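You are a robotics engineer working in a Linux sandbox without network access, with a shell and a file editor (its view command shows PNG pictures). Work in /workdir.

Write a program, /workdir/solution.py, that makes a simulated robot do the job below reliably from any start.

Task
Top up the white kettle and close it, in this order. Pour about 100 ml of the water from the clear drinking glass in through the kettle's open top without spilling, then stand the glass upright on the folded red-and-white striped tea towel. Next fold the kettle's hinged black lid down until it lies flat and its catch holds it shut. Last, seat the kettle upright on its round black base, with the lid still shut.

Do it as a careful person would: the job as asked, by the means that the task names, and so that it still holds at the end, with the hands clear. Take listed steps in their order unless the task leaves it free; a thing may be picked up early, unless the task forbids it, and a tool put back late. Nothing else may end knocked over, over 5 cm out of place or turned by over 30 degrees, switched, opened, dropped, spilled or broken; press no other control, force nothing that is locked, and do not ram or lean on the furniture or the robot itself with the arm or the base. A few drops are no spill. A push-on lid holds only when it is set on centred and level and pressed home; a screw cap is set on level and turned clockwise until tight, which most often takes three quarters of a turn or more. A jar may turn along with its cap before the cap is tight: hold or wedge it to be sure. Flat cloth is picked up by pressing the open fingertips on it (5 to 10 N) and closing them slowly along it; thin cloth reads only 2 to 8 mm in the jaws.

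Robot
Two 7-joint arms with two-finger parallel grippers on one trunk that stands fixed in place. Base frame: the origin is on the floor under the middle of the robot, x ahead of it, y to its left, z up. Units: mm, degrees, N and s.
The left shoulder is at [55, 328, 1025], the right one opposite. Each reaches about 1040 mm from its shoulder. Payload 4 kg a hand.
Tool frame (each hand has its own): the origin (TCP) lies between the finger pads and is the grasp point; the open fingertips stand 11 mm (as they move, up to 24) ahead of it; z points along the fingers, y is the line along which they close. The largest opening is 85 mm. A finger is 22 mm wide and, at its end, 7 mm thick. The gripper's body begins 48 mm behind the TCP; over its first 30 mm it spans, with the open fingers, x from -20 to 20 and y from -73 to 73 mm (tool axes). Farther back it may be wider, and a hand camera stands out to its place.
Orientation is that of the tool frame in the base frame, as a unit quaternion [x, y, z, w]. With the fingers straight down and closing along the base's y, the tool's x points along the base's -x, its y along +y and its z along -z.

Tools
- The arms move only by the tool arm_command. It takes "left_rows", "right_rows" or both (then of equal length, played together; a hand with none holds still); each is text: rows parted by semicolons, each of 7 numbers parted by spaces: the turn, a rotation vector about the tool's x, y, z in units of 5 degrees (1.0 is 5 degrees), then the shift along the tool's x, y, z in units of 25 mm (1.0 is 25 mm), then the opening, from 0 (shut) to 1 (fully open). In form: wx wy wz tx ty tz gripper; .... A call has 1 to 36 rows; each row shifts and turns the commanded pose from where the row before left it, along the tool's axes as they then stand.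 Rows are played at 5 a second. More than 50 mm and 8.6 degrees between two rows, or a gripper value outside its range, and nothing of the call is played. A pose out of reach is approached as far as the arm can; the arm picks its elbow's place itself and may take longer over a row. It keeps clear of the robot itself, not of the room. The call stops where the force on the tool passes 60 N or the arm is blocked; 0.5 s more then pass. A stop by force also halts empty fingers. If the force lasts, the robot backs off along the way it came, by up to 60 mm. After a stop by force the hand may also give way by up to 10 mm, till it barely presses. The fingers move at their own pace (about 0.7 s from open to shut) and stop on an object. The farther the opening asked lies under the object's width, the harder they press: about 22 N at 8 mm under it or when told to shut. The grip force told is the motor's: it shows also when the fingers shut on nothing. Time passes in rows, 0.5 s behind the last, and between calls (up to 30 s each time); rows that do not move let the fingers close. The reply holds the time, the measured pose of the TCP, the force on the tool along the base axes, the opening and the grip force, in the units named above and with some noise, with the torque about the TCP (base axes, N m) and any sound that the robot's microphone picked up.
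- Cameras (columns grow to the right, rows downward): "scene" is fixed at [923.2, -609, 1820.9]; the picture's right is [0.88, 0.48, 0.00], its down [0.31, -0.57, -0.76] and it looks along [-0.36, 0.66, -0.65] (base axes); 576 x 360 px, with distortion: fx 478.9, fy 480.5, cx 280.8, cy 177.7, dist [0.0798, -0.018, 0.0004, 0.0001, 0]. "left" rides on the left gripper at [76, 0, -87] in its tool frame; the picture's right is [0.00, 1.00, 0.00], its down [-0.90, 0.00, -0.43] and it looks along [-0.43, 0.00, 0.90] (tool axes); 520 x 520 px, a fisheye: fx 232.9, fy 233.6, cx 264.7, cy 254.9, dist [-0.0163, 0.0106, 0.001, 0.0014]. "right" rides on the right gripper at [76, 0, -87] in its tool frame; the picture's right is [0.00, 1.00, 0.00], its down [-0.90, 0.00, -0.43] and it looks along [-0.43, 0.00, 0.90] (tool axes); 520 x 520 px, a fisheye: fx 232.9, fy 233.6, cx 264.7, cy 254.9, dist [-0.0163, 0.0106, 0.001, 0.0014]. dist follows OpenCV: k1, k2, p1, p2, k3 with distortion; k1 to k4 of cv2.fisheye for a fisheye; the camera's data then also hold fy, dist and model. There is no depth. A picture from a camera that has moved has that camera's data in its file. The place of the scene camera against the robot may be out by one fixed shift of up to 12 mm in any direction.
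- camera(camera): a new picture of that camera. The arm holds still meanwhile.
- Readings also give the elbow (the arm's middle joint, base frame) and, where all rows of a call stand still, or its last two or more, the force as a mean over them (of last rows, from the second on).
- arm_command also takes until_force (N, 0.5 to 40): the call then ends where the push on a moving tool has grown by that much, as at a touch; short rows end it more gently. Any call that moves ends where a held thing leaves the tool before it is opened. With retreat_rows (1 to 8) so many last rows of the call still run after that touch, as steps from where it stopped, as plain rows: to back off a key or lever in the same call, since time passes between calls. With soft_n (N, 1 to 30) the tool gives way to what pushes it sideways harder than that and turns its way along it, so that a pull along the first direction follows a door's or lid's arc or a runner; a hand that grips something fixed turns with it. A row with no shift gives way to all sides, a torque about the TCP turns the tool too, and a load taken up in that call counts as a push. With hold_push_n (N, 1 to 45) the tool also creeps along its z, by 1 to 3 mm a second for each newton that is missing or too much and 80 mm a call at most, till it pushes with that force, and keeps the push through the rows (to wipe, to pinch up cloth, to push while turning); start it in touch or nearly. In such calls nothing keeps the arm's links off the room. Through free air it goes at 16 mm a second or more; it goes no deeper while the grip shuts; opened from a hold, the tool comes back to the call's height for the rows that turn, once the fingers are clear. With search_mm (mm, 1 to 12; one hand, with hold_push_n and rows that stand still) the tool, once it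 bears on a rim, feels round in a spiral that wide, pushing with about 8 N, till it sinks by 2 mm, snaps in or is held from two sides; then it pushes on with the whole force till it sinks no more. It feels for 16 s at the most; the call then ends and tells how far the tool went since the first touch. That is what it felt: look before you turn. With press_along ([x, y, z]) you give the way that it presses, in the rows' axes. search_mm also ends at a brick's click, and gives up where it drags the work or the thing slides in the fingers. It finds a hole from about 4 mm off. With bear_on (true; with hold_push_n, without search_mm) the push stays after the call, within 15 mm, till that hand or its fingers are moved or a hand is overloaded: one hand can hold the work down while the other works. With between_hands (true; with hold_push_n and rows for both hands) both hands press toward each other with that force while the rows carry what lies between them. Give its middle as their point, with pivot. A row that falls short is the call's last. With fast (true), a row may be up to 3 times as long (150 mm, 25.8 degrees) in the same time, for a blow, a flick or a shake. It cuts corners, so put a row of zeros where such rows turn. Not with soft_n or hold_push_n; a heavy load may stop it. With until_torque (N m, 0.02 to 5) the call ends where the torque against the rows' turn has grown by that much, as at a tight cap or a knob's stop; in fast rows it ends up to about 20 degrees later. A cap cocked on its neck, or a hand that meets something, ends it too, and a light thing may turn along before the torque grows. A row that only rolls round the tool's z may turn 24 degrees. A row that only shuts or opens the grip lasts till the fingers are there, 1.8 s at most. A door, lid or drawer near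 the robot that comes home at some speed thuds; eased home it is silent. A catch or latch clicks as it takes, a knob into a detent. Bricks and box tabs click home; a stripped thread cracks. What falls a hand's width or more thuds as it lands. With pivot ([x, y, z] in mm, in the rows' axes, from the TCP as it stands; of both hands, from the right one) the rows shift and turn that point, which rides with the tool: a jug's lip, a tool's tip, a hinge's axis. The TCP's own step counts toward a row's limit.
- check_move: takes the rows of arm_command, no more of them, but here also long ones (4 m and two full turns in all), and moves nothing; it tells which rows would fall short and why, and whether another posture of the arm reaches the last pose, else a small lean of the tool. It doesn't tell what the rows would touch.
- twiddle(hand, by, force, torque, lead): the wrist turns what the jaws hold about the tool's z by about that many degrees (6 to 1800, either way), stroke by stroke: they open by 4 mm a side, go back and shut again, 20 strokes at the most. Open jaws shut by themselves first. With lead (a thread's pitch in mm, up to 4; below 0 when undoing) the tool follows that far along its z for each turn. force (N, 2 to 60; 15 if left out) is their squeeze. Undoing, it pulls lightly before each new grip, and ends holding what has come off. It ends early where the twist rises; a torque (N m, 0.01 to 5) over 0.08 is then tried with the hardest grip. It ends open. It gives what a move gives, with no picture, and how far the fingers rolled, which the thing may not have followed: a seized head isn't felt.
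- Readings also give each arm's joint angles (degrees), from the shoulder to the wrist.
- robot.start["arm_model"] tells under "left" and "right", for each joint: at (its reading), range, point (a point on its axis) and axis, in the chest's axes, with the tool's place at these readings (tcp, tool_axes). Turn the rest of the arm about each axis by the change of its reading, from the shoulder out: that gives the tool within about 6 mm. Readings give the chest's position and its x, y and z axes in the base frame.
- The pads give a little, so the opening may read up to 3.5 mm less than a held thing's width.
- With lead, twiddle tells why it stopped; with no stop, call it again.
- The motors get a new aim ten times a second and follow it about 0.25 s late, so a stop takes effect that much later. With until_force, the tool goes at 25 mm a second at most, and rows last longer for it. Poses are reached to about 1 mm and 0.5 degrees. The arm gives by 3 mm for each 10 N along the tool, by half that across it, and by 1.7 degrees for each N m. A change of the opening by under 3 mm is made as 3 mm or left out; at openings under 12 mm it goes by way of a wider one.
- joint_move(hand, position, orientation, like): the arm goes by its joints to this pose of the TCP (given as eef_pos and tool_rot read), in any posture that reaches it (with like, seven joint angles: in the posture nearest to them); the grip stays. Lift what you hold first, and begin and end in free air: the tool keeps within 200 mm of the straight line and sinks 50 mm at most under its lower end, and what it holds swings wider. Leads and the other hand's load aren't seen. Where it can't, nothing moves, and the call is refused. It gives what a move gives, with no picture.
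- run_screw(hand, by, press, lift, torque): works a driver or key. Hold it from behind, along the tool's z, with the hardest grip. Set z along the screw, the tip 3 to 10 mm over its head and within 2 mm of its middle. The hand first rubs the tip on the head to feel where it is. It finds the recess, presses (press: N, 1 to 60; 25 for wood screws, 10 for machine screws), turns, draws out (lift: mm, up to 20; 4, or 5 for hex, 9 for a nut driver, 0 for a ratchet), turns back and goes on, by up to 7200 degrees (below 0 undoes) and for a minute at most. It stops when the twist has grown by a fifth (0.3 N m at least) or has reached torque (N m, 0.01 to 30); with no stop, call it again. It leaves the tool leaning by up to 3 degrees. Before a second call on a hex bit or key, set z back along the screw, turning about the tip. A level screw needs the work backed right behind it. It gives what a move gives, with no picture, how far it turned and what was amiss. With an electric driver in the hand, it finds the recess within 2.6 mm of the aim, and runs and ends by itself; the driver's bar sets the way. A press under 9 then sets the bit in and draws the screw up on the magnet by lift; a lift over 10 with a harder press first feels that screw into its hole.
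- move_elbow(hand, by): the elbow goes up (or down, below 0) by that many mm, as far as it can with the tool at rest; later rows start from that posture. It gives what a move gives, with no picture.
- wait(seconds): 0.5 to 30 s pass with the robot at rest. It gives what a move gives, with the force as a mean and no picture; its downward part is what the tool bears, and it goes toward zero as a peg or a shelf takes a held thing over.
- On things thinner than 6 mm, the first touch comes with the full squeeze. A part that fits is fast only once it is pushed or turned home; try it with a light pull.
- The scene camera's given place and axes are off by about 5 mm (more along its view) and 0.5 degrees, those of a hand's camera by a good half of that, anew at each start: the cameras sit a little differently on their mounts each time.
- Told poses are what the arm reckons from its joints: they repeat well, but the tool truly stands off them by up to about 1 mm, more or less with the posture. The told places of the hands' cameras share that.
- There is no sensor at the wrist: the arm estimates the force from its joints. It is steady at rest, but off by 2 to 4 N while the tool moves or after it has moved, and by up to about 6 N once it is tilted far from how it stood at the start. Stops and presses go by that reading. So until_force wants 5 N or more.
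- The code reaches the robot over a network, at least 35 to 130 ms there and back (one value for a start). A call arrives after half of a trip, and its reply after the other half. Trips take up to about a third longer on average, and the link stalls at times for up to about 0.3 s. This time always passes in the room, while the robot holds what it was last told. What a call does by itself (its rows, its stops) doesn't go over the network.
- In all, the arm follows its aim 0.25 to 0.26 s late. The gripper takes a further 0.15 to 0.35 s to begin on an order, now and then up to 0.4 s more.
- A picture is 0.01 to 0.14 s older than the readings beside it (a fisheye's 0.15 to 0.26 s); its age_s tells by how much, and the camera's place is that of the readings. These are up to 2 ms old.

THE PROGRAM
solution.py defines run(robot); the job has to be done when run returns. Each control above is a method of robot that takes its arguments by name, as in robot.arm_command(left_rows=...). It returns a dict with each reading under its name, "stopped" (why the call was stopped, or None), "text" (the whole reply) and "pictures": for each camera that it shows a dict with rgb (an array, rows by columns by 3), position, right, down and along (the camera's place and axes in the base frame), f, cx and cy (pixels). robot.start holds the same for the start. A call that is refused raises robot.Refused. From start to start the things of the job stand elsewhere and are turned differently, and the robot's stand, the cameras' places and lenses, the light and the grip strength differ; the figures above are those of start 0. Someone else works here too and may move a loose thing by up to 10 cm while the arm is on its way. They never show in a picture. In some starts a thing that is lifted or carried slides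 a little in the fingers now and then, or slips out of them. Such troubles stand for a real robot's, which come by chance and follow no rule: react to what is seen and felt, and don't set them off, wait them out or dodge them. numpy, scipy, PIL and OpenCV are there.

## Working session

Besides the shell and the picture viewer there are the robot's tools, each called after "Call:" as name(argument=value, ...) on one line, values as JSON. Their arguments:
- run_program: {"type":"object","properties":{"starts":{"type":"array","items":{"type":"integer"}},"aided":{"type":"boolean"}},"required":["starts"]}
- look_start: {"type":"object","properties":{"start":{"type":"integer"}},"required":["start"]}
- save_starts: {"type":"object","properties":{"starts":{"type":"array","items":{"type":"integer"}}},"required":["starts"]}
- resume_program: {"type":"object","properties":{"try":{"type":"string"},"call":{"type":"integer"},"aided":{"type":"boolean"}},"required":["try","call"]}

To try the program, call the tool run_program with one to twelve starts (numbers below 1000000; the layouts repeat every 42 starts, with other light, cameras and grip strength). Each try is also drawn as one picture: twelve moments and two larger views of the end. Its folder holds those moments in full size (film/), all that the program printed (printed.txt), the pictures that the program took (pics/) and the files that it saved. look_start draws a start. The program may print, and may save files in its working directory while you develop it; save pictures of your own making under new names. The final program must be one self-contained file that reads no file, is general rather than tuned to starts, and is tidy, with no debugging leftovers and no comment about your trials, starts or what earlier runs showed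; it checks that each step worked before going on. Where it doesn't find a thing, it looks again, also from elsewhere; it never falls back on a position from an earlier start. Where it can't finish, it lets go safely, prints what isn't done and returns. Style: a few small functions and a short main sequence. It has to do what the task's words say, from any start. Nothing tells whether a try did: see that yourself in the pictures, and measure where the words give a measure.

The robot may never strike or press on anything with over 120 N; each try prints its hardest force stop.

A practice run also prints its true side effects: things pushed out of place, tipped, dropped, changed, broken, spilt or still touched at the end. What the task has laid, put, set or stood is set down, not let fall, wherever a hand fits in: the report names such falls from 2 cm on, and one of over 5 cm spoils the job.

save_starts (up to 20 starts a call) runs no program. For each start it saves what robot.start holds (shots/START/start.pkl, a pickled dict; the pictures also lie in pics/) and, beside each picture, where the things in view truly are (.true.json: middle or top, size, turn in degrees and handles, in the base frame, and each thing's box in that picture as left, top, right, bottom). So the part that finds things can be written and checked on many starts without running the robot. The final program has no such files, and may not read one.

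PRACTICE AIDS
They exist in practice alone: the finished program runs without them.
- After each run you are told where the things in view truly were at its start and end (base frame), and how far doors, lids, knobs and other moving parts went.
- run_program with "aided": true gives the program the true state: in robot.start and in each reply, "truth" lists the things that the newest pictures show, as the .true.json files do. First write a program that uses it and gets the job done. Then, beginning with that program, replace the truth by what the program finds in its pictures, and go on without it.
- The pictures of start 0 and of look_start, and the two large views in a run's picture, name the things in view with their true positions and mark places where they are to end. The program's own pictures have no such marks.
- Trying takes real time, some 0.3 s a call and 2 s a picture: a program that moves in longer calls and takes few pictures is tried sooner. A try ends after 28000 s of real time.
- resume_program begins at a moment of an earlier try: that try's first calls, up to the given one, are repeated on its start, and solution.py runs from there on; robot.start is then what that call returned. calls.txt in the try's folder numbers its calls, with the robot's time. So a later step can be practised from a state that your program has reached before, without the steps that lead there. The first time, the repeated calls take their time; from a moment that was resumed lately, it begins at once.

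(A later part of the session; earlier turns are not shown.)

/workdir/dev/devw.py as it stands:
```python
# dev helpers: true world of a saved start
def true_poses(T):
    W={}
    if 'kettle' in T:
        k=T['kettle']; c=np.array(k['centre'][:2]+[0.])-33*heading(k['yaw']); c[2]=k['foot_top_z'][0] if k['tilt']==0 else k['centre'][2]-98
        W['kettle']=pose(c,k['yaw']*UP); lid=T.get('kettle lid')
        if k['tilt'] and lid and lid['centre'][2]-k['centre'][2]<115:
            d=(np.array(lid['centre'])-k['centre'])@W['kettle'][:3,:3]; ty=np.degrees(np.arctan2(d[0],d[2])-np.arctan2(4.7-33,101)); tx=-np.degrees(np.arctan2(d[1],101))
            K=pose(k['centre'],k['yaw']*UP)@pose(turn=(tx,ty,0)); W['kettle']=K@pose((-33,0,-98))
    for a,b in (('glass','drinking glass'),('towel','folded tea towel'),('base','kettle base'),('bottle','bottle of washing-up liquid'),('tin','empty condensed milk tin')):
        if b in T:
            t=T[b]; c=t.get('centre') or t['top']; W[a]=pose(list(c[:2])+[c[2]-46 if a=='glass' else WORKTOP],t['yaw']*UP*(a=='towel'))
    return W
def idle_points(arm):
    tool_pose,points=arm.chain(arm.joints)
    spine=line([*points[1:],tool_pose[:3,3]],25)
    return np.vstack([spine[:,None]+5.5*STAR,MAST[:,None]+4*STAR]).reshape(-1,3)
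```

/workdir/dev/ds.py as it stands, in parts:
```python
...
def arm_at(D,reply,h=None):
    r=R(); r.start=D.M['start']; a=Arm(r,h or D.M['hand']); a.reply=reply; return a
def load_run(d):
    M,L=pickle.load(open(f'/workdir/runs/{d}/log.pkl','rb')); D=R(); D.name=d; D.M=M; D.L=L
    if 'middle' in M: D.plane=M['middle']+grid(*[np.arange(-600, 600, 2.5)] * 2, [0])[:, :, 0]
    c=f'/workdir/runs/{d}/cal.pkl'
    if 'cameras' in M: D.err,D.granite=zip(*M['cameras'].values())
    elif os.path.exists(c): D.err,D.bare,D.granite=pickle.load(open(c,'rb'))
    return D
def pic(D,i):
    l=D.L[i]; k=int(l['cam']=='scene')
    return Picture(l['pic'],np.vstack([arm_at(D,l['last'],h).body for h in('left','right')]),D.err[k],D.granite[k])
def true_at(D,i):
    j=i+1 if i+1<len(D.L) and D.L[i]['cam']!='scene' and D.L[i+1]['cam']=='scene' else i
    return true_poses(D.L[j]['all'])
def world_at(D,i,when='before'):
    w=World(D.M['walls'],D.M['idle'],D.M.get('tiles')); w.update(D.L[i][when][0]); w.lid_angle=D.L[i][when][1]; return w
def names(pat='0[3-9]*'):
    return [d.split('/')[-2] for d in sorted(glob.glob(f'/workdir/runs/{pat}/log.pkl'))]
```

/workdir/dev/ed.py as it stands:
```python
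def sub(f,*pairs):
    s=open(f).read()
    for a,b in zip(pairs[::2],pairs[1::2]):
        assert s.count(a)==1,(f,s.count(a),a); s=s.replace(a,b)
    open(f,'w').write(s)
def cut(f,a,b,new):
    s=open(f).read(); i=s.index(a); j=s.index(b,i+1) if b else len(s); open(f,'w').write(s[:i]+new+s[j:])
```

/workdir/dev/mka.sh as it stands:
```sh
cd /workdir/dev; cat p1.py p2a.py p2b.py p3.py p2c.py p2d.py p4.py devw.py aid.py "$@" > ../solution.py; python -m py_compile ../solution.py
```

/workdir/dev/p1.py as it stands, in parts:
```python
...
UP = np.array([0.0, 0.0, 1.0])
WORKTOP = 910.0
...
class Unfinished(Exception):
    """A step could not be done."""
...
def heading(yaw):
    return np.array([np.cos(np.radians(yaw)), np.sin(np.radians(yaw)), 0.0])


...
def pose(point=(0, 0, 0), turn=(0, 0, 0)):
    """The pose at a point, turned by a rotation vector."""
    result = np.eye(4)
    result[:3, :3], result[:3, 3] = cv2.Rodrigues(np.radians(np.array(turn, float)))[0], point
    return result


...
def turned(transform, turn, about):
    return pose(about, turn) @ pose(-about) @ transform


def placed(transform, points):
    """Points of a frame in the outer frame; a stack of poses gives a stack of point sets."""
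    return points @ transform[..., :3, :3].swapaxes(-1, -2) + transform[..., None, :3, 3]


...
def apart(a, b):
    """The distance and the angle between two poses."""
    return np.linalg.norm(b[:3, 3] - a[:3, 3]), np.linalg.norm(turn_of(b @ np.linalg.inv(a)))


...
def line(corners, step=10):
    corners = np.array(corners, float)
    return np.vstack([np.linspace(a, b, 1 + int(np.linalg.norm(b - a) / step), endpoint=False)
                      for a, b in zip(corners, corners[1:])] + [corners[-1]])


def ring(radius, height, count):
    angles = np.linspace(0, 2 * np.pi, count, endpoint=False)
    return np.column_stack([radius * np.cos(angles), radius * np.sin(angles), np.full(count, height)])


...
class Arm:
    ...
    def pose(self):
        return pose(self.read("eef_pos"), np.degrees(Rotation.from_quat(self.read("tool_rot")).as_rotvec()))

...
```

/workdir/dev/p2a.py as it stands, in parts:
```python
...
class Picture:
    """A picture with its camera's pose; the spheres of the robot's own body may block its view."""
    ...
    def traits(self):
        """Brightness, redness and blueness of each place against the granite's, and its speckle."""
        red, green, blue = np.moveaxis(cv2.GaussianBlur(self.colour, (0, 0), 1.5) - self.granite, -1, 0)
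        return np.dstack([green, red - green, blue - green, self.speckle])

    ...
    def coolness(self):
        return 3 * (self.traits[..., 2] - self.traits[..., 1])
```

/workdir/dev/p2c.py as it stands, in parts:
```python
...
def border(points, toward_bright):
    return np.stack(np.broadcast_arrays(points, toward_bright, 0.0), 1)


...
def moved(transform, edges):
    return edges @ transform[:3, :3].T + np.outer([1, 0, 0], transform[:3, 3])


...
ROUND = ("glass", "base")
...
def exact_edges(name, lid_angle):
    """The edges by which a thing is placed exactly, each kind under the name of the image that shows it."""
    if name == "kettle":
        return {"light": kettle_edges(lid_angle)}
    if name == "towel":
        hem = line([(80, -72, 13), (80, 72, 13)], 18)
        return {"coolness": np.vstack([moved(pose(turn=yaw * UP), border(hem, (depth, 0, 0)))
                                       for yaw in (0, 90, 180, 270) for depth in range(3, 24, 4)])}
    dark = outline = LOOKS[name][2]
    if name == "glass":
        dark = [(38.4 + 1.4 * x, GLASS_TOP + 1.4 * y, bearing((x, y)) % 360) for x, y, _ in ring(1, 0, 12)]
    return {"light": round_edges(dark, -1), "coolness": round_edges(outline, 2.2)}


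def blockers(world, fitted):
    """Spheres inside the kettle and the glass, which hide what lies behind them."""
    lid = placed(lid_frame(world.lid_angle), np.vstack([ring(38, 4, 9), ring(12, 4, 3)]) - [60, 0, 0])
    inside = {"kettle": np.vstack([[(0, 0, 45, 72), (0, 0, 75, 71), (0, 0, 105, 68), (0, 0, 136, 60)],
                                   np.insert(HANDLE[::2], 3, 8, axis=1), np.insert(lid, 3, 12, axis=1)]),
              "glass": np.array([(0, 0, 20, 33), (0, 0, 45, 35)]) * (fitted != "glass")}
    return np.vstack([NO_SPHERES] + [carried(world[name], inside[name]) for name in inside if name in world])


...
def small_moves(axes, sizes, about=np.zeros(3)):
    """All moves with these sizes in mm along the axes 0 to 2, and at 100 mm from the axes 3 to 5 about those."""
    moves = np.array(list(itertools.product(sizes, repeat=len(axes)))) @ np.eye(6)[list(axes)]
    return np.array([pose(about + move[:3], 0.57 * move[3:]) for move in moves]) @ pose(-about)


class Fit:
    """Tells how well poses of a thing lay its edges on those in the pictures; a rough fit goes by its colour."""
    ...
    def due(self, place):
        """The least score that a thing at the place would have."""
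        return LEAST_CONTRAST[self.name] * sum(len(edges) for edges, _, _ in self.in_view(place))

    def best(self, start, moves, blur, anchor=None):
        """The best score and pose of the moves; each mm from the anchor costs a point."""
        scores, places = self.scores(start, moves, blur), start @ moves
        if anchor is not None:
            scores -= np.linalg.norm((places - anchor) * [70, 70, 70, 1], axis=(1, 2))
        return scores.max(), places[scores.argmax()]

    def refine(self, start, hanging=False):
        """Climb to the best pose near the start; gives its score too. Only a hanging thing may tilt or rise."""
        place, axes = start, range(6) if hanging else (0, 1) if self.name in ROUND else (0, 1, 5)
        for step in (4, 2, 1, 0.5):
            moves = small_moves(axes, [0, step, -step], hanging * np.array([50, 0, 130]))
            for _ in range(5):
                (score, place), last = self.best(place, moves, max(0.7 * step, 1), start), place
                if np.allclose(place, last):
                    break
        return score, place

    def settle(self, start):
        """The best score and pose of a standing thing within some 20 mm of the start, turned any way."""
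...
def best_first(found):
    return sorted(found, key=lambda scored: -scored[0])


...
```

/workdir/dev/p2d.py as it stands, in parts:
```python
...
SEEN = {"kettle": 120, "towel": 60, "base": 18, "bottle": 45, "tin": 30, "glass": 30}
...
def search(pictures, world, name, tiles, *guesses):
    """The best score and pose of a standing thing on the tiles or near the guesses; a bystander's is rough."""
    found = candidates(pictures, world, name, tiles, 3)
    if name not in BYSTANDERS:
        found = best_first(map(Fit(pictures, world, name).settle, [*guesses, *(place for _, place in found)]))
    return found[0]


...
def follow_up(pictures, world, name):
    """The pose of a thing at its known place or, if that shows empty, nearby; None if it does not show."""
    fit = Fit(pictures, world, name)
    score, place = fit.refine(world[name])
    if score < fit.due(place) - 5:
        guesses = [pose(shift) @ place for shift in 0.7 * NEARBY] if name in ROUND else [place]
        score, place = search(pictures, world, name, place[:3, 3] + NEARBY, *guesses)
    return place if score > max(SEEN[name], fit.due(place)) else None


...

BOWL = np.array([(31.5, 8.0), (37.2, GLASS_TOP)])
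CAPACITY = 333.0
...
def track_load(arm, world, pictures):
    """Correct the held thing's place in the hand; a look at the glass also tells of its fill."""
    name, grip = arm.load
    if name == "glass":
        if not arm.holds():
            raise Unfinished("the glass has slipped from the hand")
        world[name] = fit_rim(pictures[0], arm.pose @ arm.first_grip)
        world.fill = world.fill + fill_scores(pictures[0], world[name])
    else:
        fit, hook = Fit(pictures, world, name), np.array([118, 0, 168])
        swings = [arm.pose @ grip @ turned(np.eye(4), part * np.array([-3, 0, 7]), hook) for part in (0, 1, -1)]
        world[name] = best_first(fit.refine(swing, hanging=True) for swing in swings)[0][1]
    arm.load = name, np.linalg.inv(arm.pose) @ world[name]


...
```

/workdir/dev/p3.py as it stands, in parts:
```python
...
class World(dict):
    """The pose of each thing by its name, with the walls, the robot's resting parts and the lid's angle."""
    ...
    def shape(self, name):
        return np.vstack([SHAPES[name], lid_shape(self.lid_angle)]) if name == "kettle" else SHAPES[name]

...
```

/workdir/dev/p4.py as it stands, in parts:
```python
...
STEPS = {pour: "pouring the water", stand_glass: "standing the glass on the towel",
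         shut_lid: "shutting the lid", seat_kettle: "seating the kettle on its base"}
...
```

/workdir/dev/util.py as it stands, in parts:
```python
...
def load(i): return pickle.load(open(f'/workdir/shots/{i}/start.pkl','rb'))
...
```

```bash
cd /workdir/dev; cat > a9.py <<'E'
from ds import *
hook=np.array([118,0,168]); R_=[]
for d in names('039*')+names('04*'):
    D=load_run(d)
    if 'cameras' not in D.M: continue
    for i in range(0,len(D.L)-1,2):
        l=D.L[i]
        if l.get('load') and l['load'][0]=='kettle' and 'kettle' in D.L[i+1]['all'] and (d.endswith('4239') or i%6==0):
            w=world_at(D,i); ps=[pic(D,i),pic(D,i+1)]; K=arm_at(D,l['last']).pose@l['load'][1]; T=true_at(D,i)['kettle']; fit=Fit(ps,w,'kettle'); out=[]
            for yaw in (0,7,-7,20,-20,35,-35):
                S=K@turned(np.eye(4),np.array([-3*np.sign(yaw),0,yaw]),hook)
                if abs(yaw)>10: S=fit.best(S,small_moves((0,1,2),np.arange(-24,25,8)),5)[1]
                s,P=fit.refine(S,hanging=True); out.append((s,np.hypot(*(P-T)[:2,3]),apart(P,T)[1]))
            o=np.array(out); a=o[:3,0].argmax(); b=3+o[3:,0].argmax()
            if o[b,0]>o[a,0]-10: print(d[9:],i,o[a],o[b],b)
            R_.append([*o[a],*o[b]])
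print(len(R_),np.mean(R_,0))
E
time python a9.py
```

```text
4239 52 [147.   21.9  25. ] [223.7   0.7   1.8] 5
4239 54 [194.    2.   20.6] [312.4   1.    0.8] 5
4239 56 [213.6   0.5  19.3] [253.7   1.6   2.8] 3
4239 58 [226.    0.6  19.4] [295.7   0.5   1.2] 3
65 [289.4   4.    3.  157.1  24.8  17.7]
real	3m35.071s
user	3m45.602s
sys	0m6.677s
```

```bash
cd /workdir/dev; python - <<'E'
from ed import *
sub('p2c.py','''    def refine(self, start, hanging=False):
        """Climb to the best pose near the start; gives its score too. Only a hanging thing may tilt or rise."""
        place, axes = start, range(6) if hanging else (0, 1) if self.name in ROUND else (0, 1, 5)
        for step in (4, 2, 1, 0.5):
            moves = small_moves(axes, [0, step, -step], hanging * np.array([50, 0, 130]))
''','''    def refine(self, start):
        """Climb to the best pose near the start; gives its score too. Only a kettle off the worktop may tilt or rise."""
        free = self.name == "kettle" and start[2, 3] > WORKTOP + 3
        place, axes = start, range(6) if free else (0, 1) if self.name in ROUND else (0, 1, 5)
        for step in (4, 2, 1, 0.5):
            moves = small_moves(axes, [0, step, -step], free * np.array([50, 0, 130]))
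''',
'''    inside = {"kettle": np.vstack([[(0, 0, 45, 72), (0, 0, 75, 71), (0, 0, 105, 68), (0, 0, 136, 60)],
''','''    foot = np.insert(ring(70, 8, 30 * (fitted == "base")), 3, 12, axis=1)
    inside = {"kettle": np.vstack([[(0, 0, 45, 72), (0, 0, 75, 71), (0, 0, 105, 68), (0, 0, 136, 60)], foot,
''')
sub('p2d.py','''        fit, hook = Fit(pictures, world, name), np.array([118, 0, 168])
        swings = [arm.pose @ grip @ turned(np.eye(4), part * np.array([-3, 0, 7]), hook) for part in (0, 1, -1)]
        world[name] = best_first(fit.refine(swing, hanging=True) for swing in swings)[0][1]
''','''        world[name] = fit_hooked(Fit(pictures, world, name), arm.pose @ grip)
''',
'''BOWL = np.array''','''def fit_hooked(fit, kettle):
    """The pose of the hooked kettle, which may have swung about its handle."""
    def swung(yaw):
        return kettle @ turned(np.eye(4), (-3 * np.sign(yaw), 0, yaw), np.array([118, 0, 168]))

    shifts = small_moves((0, 1, 2), np.arange(-24, 25, 8))
    far = best_first(fit.best(swung(yaw), shifts, 5) for yaw in (20, -20, 35, -35))[0][1]
    return best_first(fit.refine(guess) for guess in (kettle, swung(7), swung(-7), far))[0][1]


BOWL = np.array''')
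E
python lk.py 4238:6:towel 4238:10:towel 4239:8:towel 4239:30:towel 4240:28:towel 4241:30:towel
```

```text
4238:6:towel ['attempt', 'pour', 'take_glass', 'inspect', 'approach', 'observe', 'observe'] before 3 after 71 truth 2 (5+-1)
4238:10:towel ['attempt', 'pour', 'take_glass', 'approach', 'observe', 'observe'] before 61 after 102 truth 107 (0+107)
4239:8:towel ['attempt', 'pour', 'take_glass', 'approach', 'observe', 'observe'] before 306 after 327 truth 304 (113+184)
4239:30:towel ['attempt', 'stand_glass', 'approach', 'observe', 'observe'] before 151 after 151 truth 132 (-4+136)
4240:28:towel ['attempt', 'stand_glass', 'approach', 'observe', 'observe'] before 141 after 144 truth 134 (3+141)
4241:30:towel ['attempt', 'stand_glass', 'approach', 'observe', 'observe'] before 167 after 167 truth 173 (2+173)
```

View /workdir/dev/v.png

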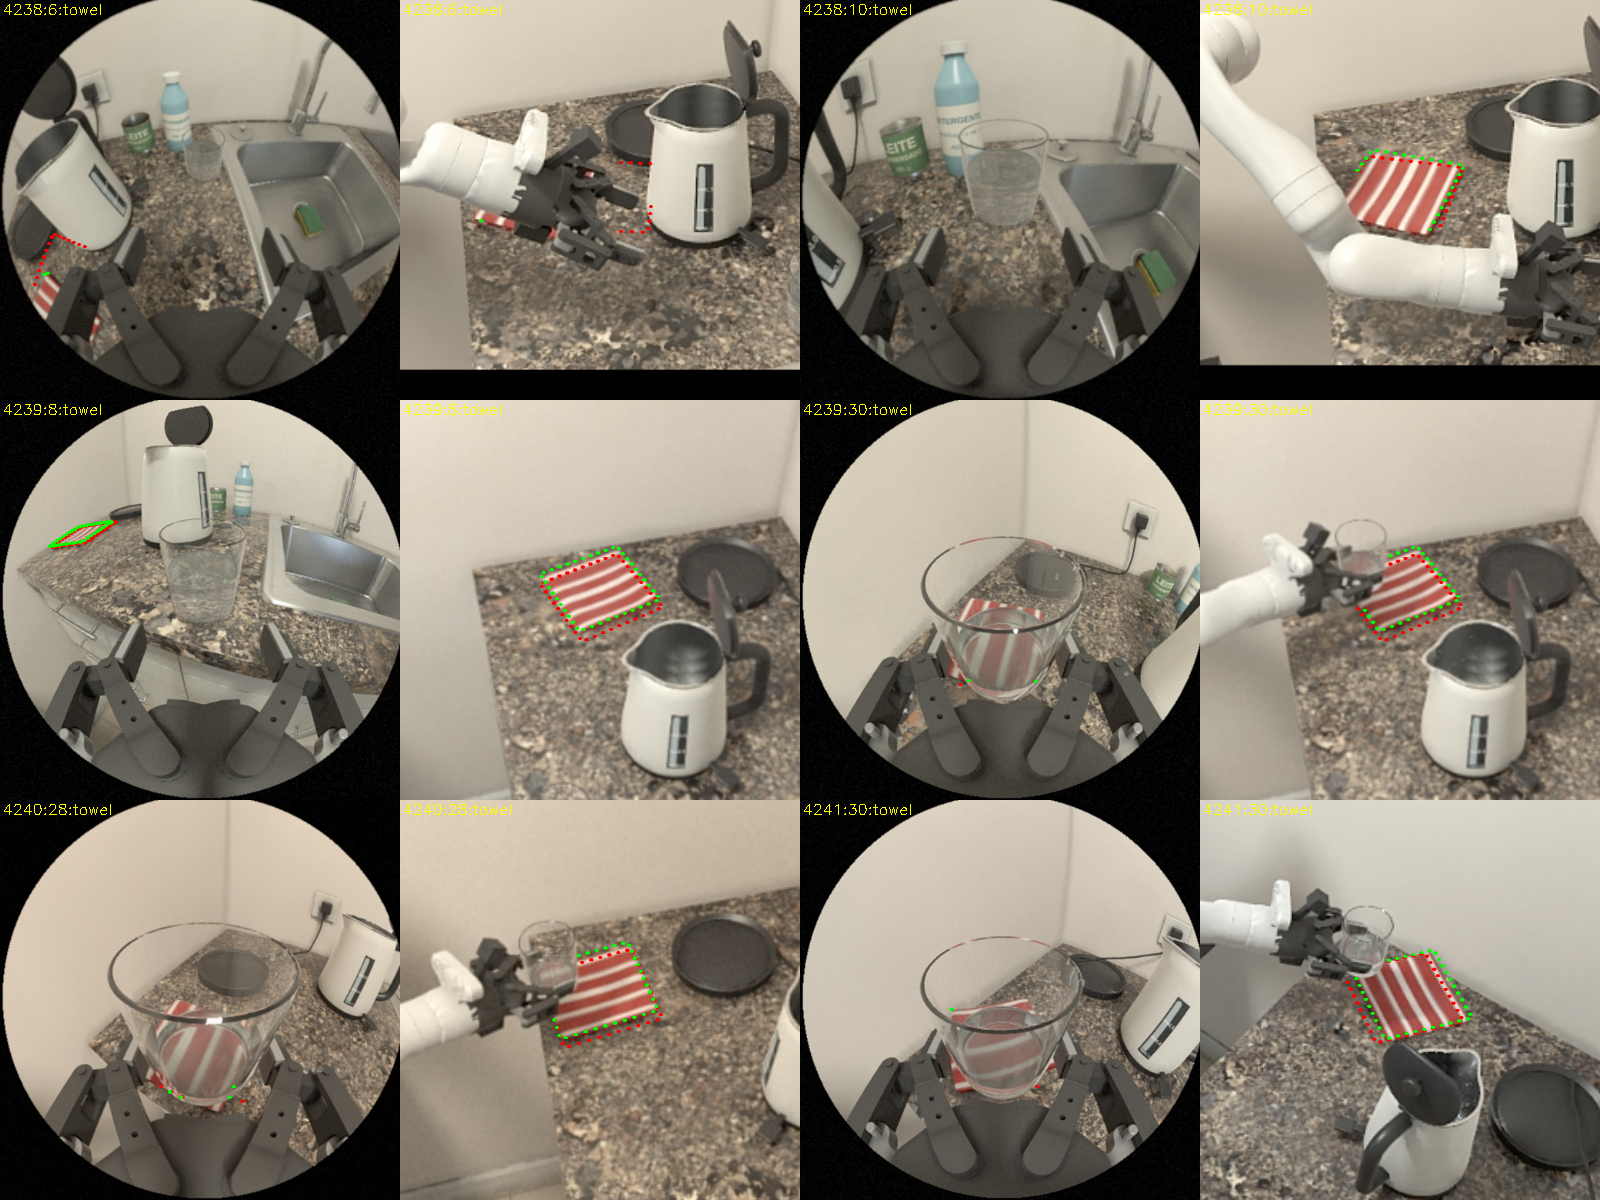

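```bash
cd /workdir/dev; cat > b8.py <<'E'
from ds import *
out=[]
for d in names('039*')+names('04[2-9]*'):
    D=load_run(d)
    if 'cameras' not in D.M: continue
    for i in range(6,len(D.L)-1,2):
        l=D.L[i]
        if l.get('name')=='towel' or i==6:
            ks=(i,i+1) if i>6 else (0,2,4,5)
            out.append(dict(d=d,i=i,pics=[(D.L[k]['pic'],pic(D,k).body,D.err[k%2],D.granite[k%2]) for k in ks],w=l['after'][0] if i>6 else D.M['world'],true=true_at(D,i)['towel']))
pickle.dump(out,open('tow.pkl','wb')); print(len(out))
E
python b8.py; cat > b9.py <<'E'
from ds import *
import ds
F=pickle.load(open('tow.pkl','rb'))
Picture.red=property(lambda s:s.traits[...,0]+s.traits[...,1])
Picture.red2=property(lambda s:s.traits[...,0]+1.5*s.traits[...,1])
Picture.red3=property(lambda s:s.traits[...,0]+s.traits[...,1]-0.3*s.speckle)
def mk(kind,depths,sign,half=80,z=13,step=18):
    hem = line([(half, -72, z), (half, 72, z)], step)
    return {kind: np.vstack([moved(pose(turn=yaw * UP), border(hem, (sign*depth, 0, 0))) for yaw in (0, 90, 180, 270) for depth in depths])}
V={'old':mk('coolness',range(3,24,4),1),'red':mk('red',(2,4,6),-1,step=9),'red2':mk('red2',(2,4,6),-1,step=9),'red3':mk('red3',(2,4,6),-1,step=9),'red2w':mk('red2',(3,6,9),-1,step=9),'red2 78':mk('red2',(2,4,6),-1,78,step=9),'red2 82':mk('red2',(2,4,6),-1,82,step=9),'red2 z8':mk('red2',(2,4,6),-1,80,8,step=9)}
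V['both']={**V['red2'],**mk('coolness',(7,15),1)}
P=[[Picture(*p) for p in f['pics']] for f in F]
for k,E in V.items():
    ds.exact_edges=lambda n,a:E; r=[]
    for f,ps in zip(F,P):
        w=World(None,None); w.update(f['w']); fit=Fit(ps,w,'towel'); s,T=fit.settle(w['towel']) if f['i']==6 else fit.refine(w['towel'])
        r.append([f['i']==6,np.hypot(*(T-f['true'])[:2,3]),s,s/max(1,fit.due(T)/0.45)])
    r=np.array(r); print(k,*[(lambda q:'| err %.1f p90 %.1f max %.1f score min %.0f per edge min %.2f med %.2f'%(q[:,1].mean(),np.percentile(q[:,1],90),q[:,1].max(),q[:,2].min(),q[:,3].min(),np.median(q[:,3])))(r[r[:,0]==m]) for m in (1,0)],flush=True)
E
time python b9.py
```

```text
84
Still running in the background as job /tmp/bash_jobs.1000/536df0ec66aa (pid 10433).
```

```bash
cat /tmp/bash_jobs.1000/536df0ec66aa/stdout; free -g | head -2; top -bn1 | head -12
```

```text
84
               total        used        free      shared  buff/cache   available
Mem:               3           3           0           0           0           0
top - 00:21:17 up  8:03,  0 users,  load average: 3.63, 3.18, 2.02
Tasks: 83 total, 4 running, 79 sleep, 0 d-sleep, 0 stopped, 0 zombie
%Cpu(s):  0.6 us, 83.8 sy,  0.0 ni,  2.8 id, 12.3 wa,  0.0 hi,  0.6 si,  0.0 st 
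MiB Mem :   3984.7 total,     84.6 free,   3900.2 used,     44.4 buff/cache     
MiB Swap:      0.0 total,      0.0 free,      0.0 used.     84.6 avail Mem 

  PID USER      PR  NI    VIRT    RES    SHR S  %CPU  %MEM     TIME+ COMMAND
   50 root      20   0       0      0      0 R 100.0   0.0  10:56.14 kswapd0
10440 agent     20   0 4324732   3.7g     28 R 111.4  95.0   4:17.88 python3.13
  439 root      20   0   23708  13512   1024 R  89.1   0.3   5:03.98 python3.13
10573 agent     20   0    8484   3272   1020 R  29.7   0.1   0:00.11 top
  353 root       0 -20       0      0      0 I   7.4   0.0   0:32.61 kworker/1+
```

```bash
kill -- -$(cat /tmp/bash_jobs.1000/536df0ec66aa/pid); sleep 3; cd /workdir/dev; python - <<'E'
from ed import *
cut('b9.py','P=[[Picture',None,'''RES={k:[] for k in V}
for f in F:
    ps=[Picture(*p) for p in f['pics']]
    for k,E in V.items():
        ds.exact_edges=lambda n,a:E
        w=World(None,None); w.update(f['w']); fit=Fit(ps,w,'towel'); s,T=fit.refine(fit.refine(w['towel'])[1])
        RES[k].append([f['i']==6,np.hypot(*(T-f['true'])[:2,3]),s,s/max(1,fit.due(T)/0.45)])
for k,r in RES.items():
    r=np.array(r); print(k,*[(lambda q:'| err %.1f p90 %.1f max %.1f score min %.0f per edge min %.2f med %.2f'%(q[:,1].mean(),np.percentile(q[:,1],90),q[:,1].max(),q[:,2].min(),q[:,3].min(),np.median(q[:,3])))(r[r[:,0]==m]) for m in (1,0)],flush=True)
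''')
sub('b9.py','Picture.red=property(lambda s:s.traits[...,0]+s.traits[...,1])','Picture.red=property(lambda s:s.traits[...,0]+s.traits[...,1])')
E
time timeout 550 python b9.py
```

```text
old | err 7.8 p90 17.4 max 19.3 score min 420 per edge min 0.67 med 0.76 | err 10.6 p90 20.0 max 43.0 score min 13 per edge min 0.31 med 0.77
red | err 3.2 p90 4.8 max 7.4 score min 264 per edge min 0.46 med 0.59 | err 5.5 p90 9.0 max 20.6 score min 21 per edge min 0.16 med 0.49
red2 | err 3.3 p90 5.5 max 7.1 score min 339 per edge min 0.60 med 0.69 | err 6.3 p90 9.7 max 20.9 score min 29 per edge min 0.30 med 0.58
red3 | err 3.2 p90 5.0 max 7.4 score min 280 per edge min 0.45 med 0.63 | err 5.8 p90 9.9 max 19.2 score min 14 per edge min 0.07 med 0.49
red2w | err 3.6 p90 6.0 max 7.1 score min 352 per edge min 0.62 med 0.73 | err 7.0 p90 10.7 max 23.9 score min 14 per edge min 0.28 med 0.62
red2 78 | err 3.5 p90 5.8 max 6.7 score min 351 per edge min 0.62 med 0.70 | err 6.2 p90 9.1 max 18.6 score min 27 per edge min 0.27 med 0.60
red2 82 | err 3.3 p90 5.0 max 7.4 score min 318 per edge min 0.54 med 0.66 | err 6.8 p90 11.1 max 24.0 score min 25 per edge min 0.26 med 0.55
red2 z8 | err 2.4 p90 3.6 max 6.6 score min 338 per edge min 0.61 med 0.70 | err 4.1 p90 7.3 max 15.9 score min 25 per edge min 0.26 med 0.59
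both | err 3.1 p90 4.3 max 6.7 score min 487 per edge min 0.65 med 0.72 | err 6.5 p90 10.4 max 18.6 score min 41 per edge min 0.42 med 0.64
real	0m27.668s
user	0m27.391s
sys	0m0.355s
```

```bash
cd /workdir/dev; python - <<'E'
from ed import *
cut('b9.py',"V={'old'","RES=","""V={'z%d h%d'%(z,h):mk('red2',(2,4,6),-1,h,z,step=9) for z in (4,6,8) for h in (78,80)}
Picture.red4=property(lambda s:s.traits[...,0]+2*s.traits[...,1])
V['red4']=mk('red4',(2,4,6),-1,80,6,step=9)
V['both']={**V['z6 h80'],**mk('coolness',(7,15),1,80,8)}
V['z6 18']=mk('red2',(2,3,4,5,6,7),-1,80,6,step=18)
""")
E
time timeout 550 python b9.py
```

```text
z4 h78 | err 2.0 p90 2.9 max 6.6 score min 348 per edge min 0.62 med 0.70 | err 3.6 p90 6.6 max 16.8 score min 1 per edge min 0.03 med 0.62
z4 h80 | err 2.0 p90 2.7 max 6.9 score min 343 per edge min 0.61 med 0.70 | err 4.3 p90 8.1 max 18.8 score min -2 per edge min -0.06 med 0.59
z6 h78 | err 2.2 p90 3.2 max 6.6 score min 349 per edge min 0.63 med 0.70 | err 3.5 p90 6.0 max 15.9 score min 24 per edge min 0.28 med 0.63
z6 h80 | err 2.1 p90 3.3 max 6.8 score min 343 per edge min 0.61 med 0.70 | err 3.9 p90 7.6 max 17.7 score min 0 per edge min 0.01 med 0.59
z8 h78 | err 2.5 p90 3.8 max 6.4 score min 351 per edge min 0.63 med 0.70 | err 4.0 p90 6.4 max 15.6 score min 25 per edge min 0.26 med 0.61
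z8 h80 | err 2.4 p90 3.6 max 6.6 score min 338 per edge min 0.61 med 0.70 | err 4.1 p90 7.3 max 15.9 score min 25 per edge min 0.26 med 0.59
red4 | err 2.1 p90 3.2 max 5.9 score min 381 per edge min 0.72 med 0.77 | err 4.0 p90 7.5 max 16.6 score min 3 per edge min 0.07 med 0.68
both | err 2.1 p90 3.2 max 5.4 score min 490 per edge min 0.67 med 0.73 | err 3.9 p90 7.4 max 16.8 score min 5 per edge min 0.08 med 0.65
z6 18 | err 2.1 p90 3.4 max 6.8 score min 380 per edge min 0.63 med 0.72 | err 4.1 p90 7.6 max 16.8 score min 1 per edge min 0.02 med 0.62
real	0m28.370s
user	0m28.286s
sys	0m0.280s
```

```bash
cd /workdir/dev; python - <<'E'
from ed import *
sub('p2c.py','''        hem = line([(80, -72, 13), (80, 72, 13)], 18)
        return {"coolness": np.vstack([moved(pose(turn=yaw * UP), border(hem, (depth, 0, 0)))
                                       for yaw in (0, 90, 180, 270) for depth in range(3, 24, 4)])}
''','''        hem = line([(79, -72, 6), (79, 72, 6)], 9)
        return {"red_or_white": np.vstack([moved(pose(turn=yaw * UP), border(hem, (-depth, 0, 0)))
                                           for yaw in (0, 90, 180, 270) for depth in (2, 4, 6)])}
''')
sub('p2a.py','''        return 3 * (self.traits[..., 2] - self.traits[..., 1])
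''','''        return 3 * (self.traits[..., 2] - self.traits[..., 1])

    @functools.cached_property
    def red_or_white(self):
        return self.traits[..., 0] + 2 * self.traits[..., 1]

''')
sub('p2d.py','if score < fit.due(place) - 5:','if score < fit.due(place) - SEEN[name] / 4:')
E
cat > b10.py <<'E'
from ds import *
F=pickle.load(open('tow.pkl','rb')); r=[]
for f in F:
    ps=[Picture(*p) for p in f['pics']]; w=World(None,None); w.update(f['w'])
    if f['i']==6:
        w.pop('towel'); w.pop('glass'); w.tiles=load_run(f['d']).M['tiles']; s,T=search(ps,w,'towel',w.tiles); last=T; due=0
    else:
        w['towel']=last; fit=Fit(ps,w,'towel'); s,T=fit.refine(last); due=fit.due(T)
    e=np.hypot(*(T-f['true'])[:2,3]); r.append((f['i']==6,e))
    if e>7 or s<max(60,due)*1.15: print(f['d'],f['i'],'e %.0f s %.0f due %.0f'%(e,s,due))
r=np.array(r); print(r[r[:,0]==1,1].mean(),r[r[:,0]==0,1].mean())
E
time timeout 550 python b10.py
```

```text
039_start4202 36 e 4 s 40 due 34
039_start4202 38 e 5 s 77 due 82
039_start4202 40 e 5 s 18 due 22
039_start4206 32 e 3 s 49 due 49
039_start4206 34 e 3 s 50 due 45
2.209100623776091 2.355560977814501
real	0m59.386s
user	0m57.919s
sys	0m1.500s
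```

```bash
cd /workdir/dev; cat > x9.py <<'E'

# ---- fault injection; the kind goes by the start number
import os
START=int(os.getcwd().split('start')[-1]); KIND='ABCDEFGHIJKL'[(START//42)%12]; DONE=set(); RNG=np.random.default_rng(START)
print(KIND,end=' ')
def shift(arm,world,name):
    others=cKDTree(np.vstack([placed(world[o],world.shape(o)) for o in world if o not in(name,arm.holding)]))
    for _ in range(200):
        P=pose(RNG.uniform(60,100)*heading(RNG.uniform(0,360)))@world[name]; pts=placed(P,world.shape(name))
        if others.query(pts)[0].min()>15 and np.all(pts@world.walls[0].T<world.walls[1]-10) and np.linalg.norm((P[:3,3]-arm.shoulder)[:2])<max(880,np.linalg.norm((world[name][:3,3]-arm.shoulder)[:2])):
            print(' SHIFT',name,(P-world[name])[:2,3],end=''); world[name]=P; return
def before(fn,kinds,action,cond=lambda *a,**k:True):
    real=globals()[fn]
    def wrapped(arm,world,*a,**k):
        if KIND in kinds and not DONE and cond(arm,world,*a,**k): DONE.add(1); action(arm,world)
        return real(arm,world,*a,**k)
    if real in STEPS:
        items=[(wrapped if s is real else s,t) for s,t in STEPS.items()]; STEPS.clear(); STEPS.update(items)
    globals()[fn]=wrapped
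def fail(arm,world): raise Unfinished('INJECTED')
before('take_glass','A',lambda a,w:shift(a,w,'glass'))
before('approach','B',lambda a,w:shift(a,w,'kettle'),lambda a,w,n,*r,**k:n=='kettle' and a.load)
before('stand_glass','C',lambda a,w:shift(a,w,'towel'))
before('shut_lid','D',lambda a,w:shift(a,w,'kettle'))
before('hook_kettle','E',lambda a,w:shift(a,w,'kettle'))
before('lower_kettle','F',lambda a,w:shift(a,w,'base'))
before('track_load','G',fail,lambda a,w,p:w.to_keep is not None)
before('observe','H',fail,lambda a,w,t=None:t=='base' and a.hooks)
before('observe','K',fail,lambda a,w,t=None:t=='towel')
before('approach','L',lambda a,w:shift(a,w,'glass'),lambda a,w,n,*r,**k:n=='glass' and not r[1:] and not k)
_ttk=tilt_to_keep
def tilt_to_keep(v):
    if KIND=='I' and not DONE: DONE.add(1); v+=40
    return _ttk(v)
_follow=Arm.follow
def follow(s,poses,mm=40,degrees=7,**o):
    if KIND=='J' and not DONE and s.holding=='glass' and mm==6:
        DONE.add(1); _follow(s,[pose(12*UP)@s.pose],6); s.opening=84; _follow(s,poses,6); s.opening=0; return _follow(s,[s.pose])
    return _follow(s,poses,mm,degrees,**o)
Arm.follow=follow
E
sh mka.sh x9.py; python -c "
for k,l in enumerate((3,7,13,16,18,19,20,21,23,1,4,5)): print(42*(120+k)+l,end=', ')"
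```

```text
5043, 5089, 5137, 5182, 5226, 5269, 5312, 5355, 5399, 5419, 5464, 5507, 
```

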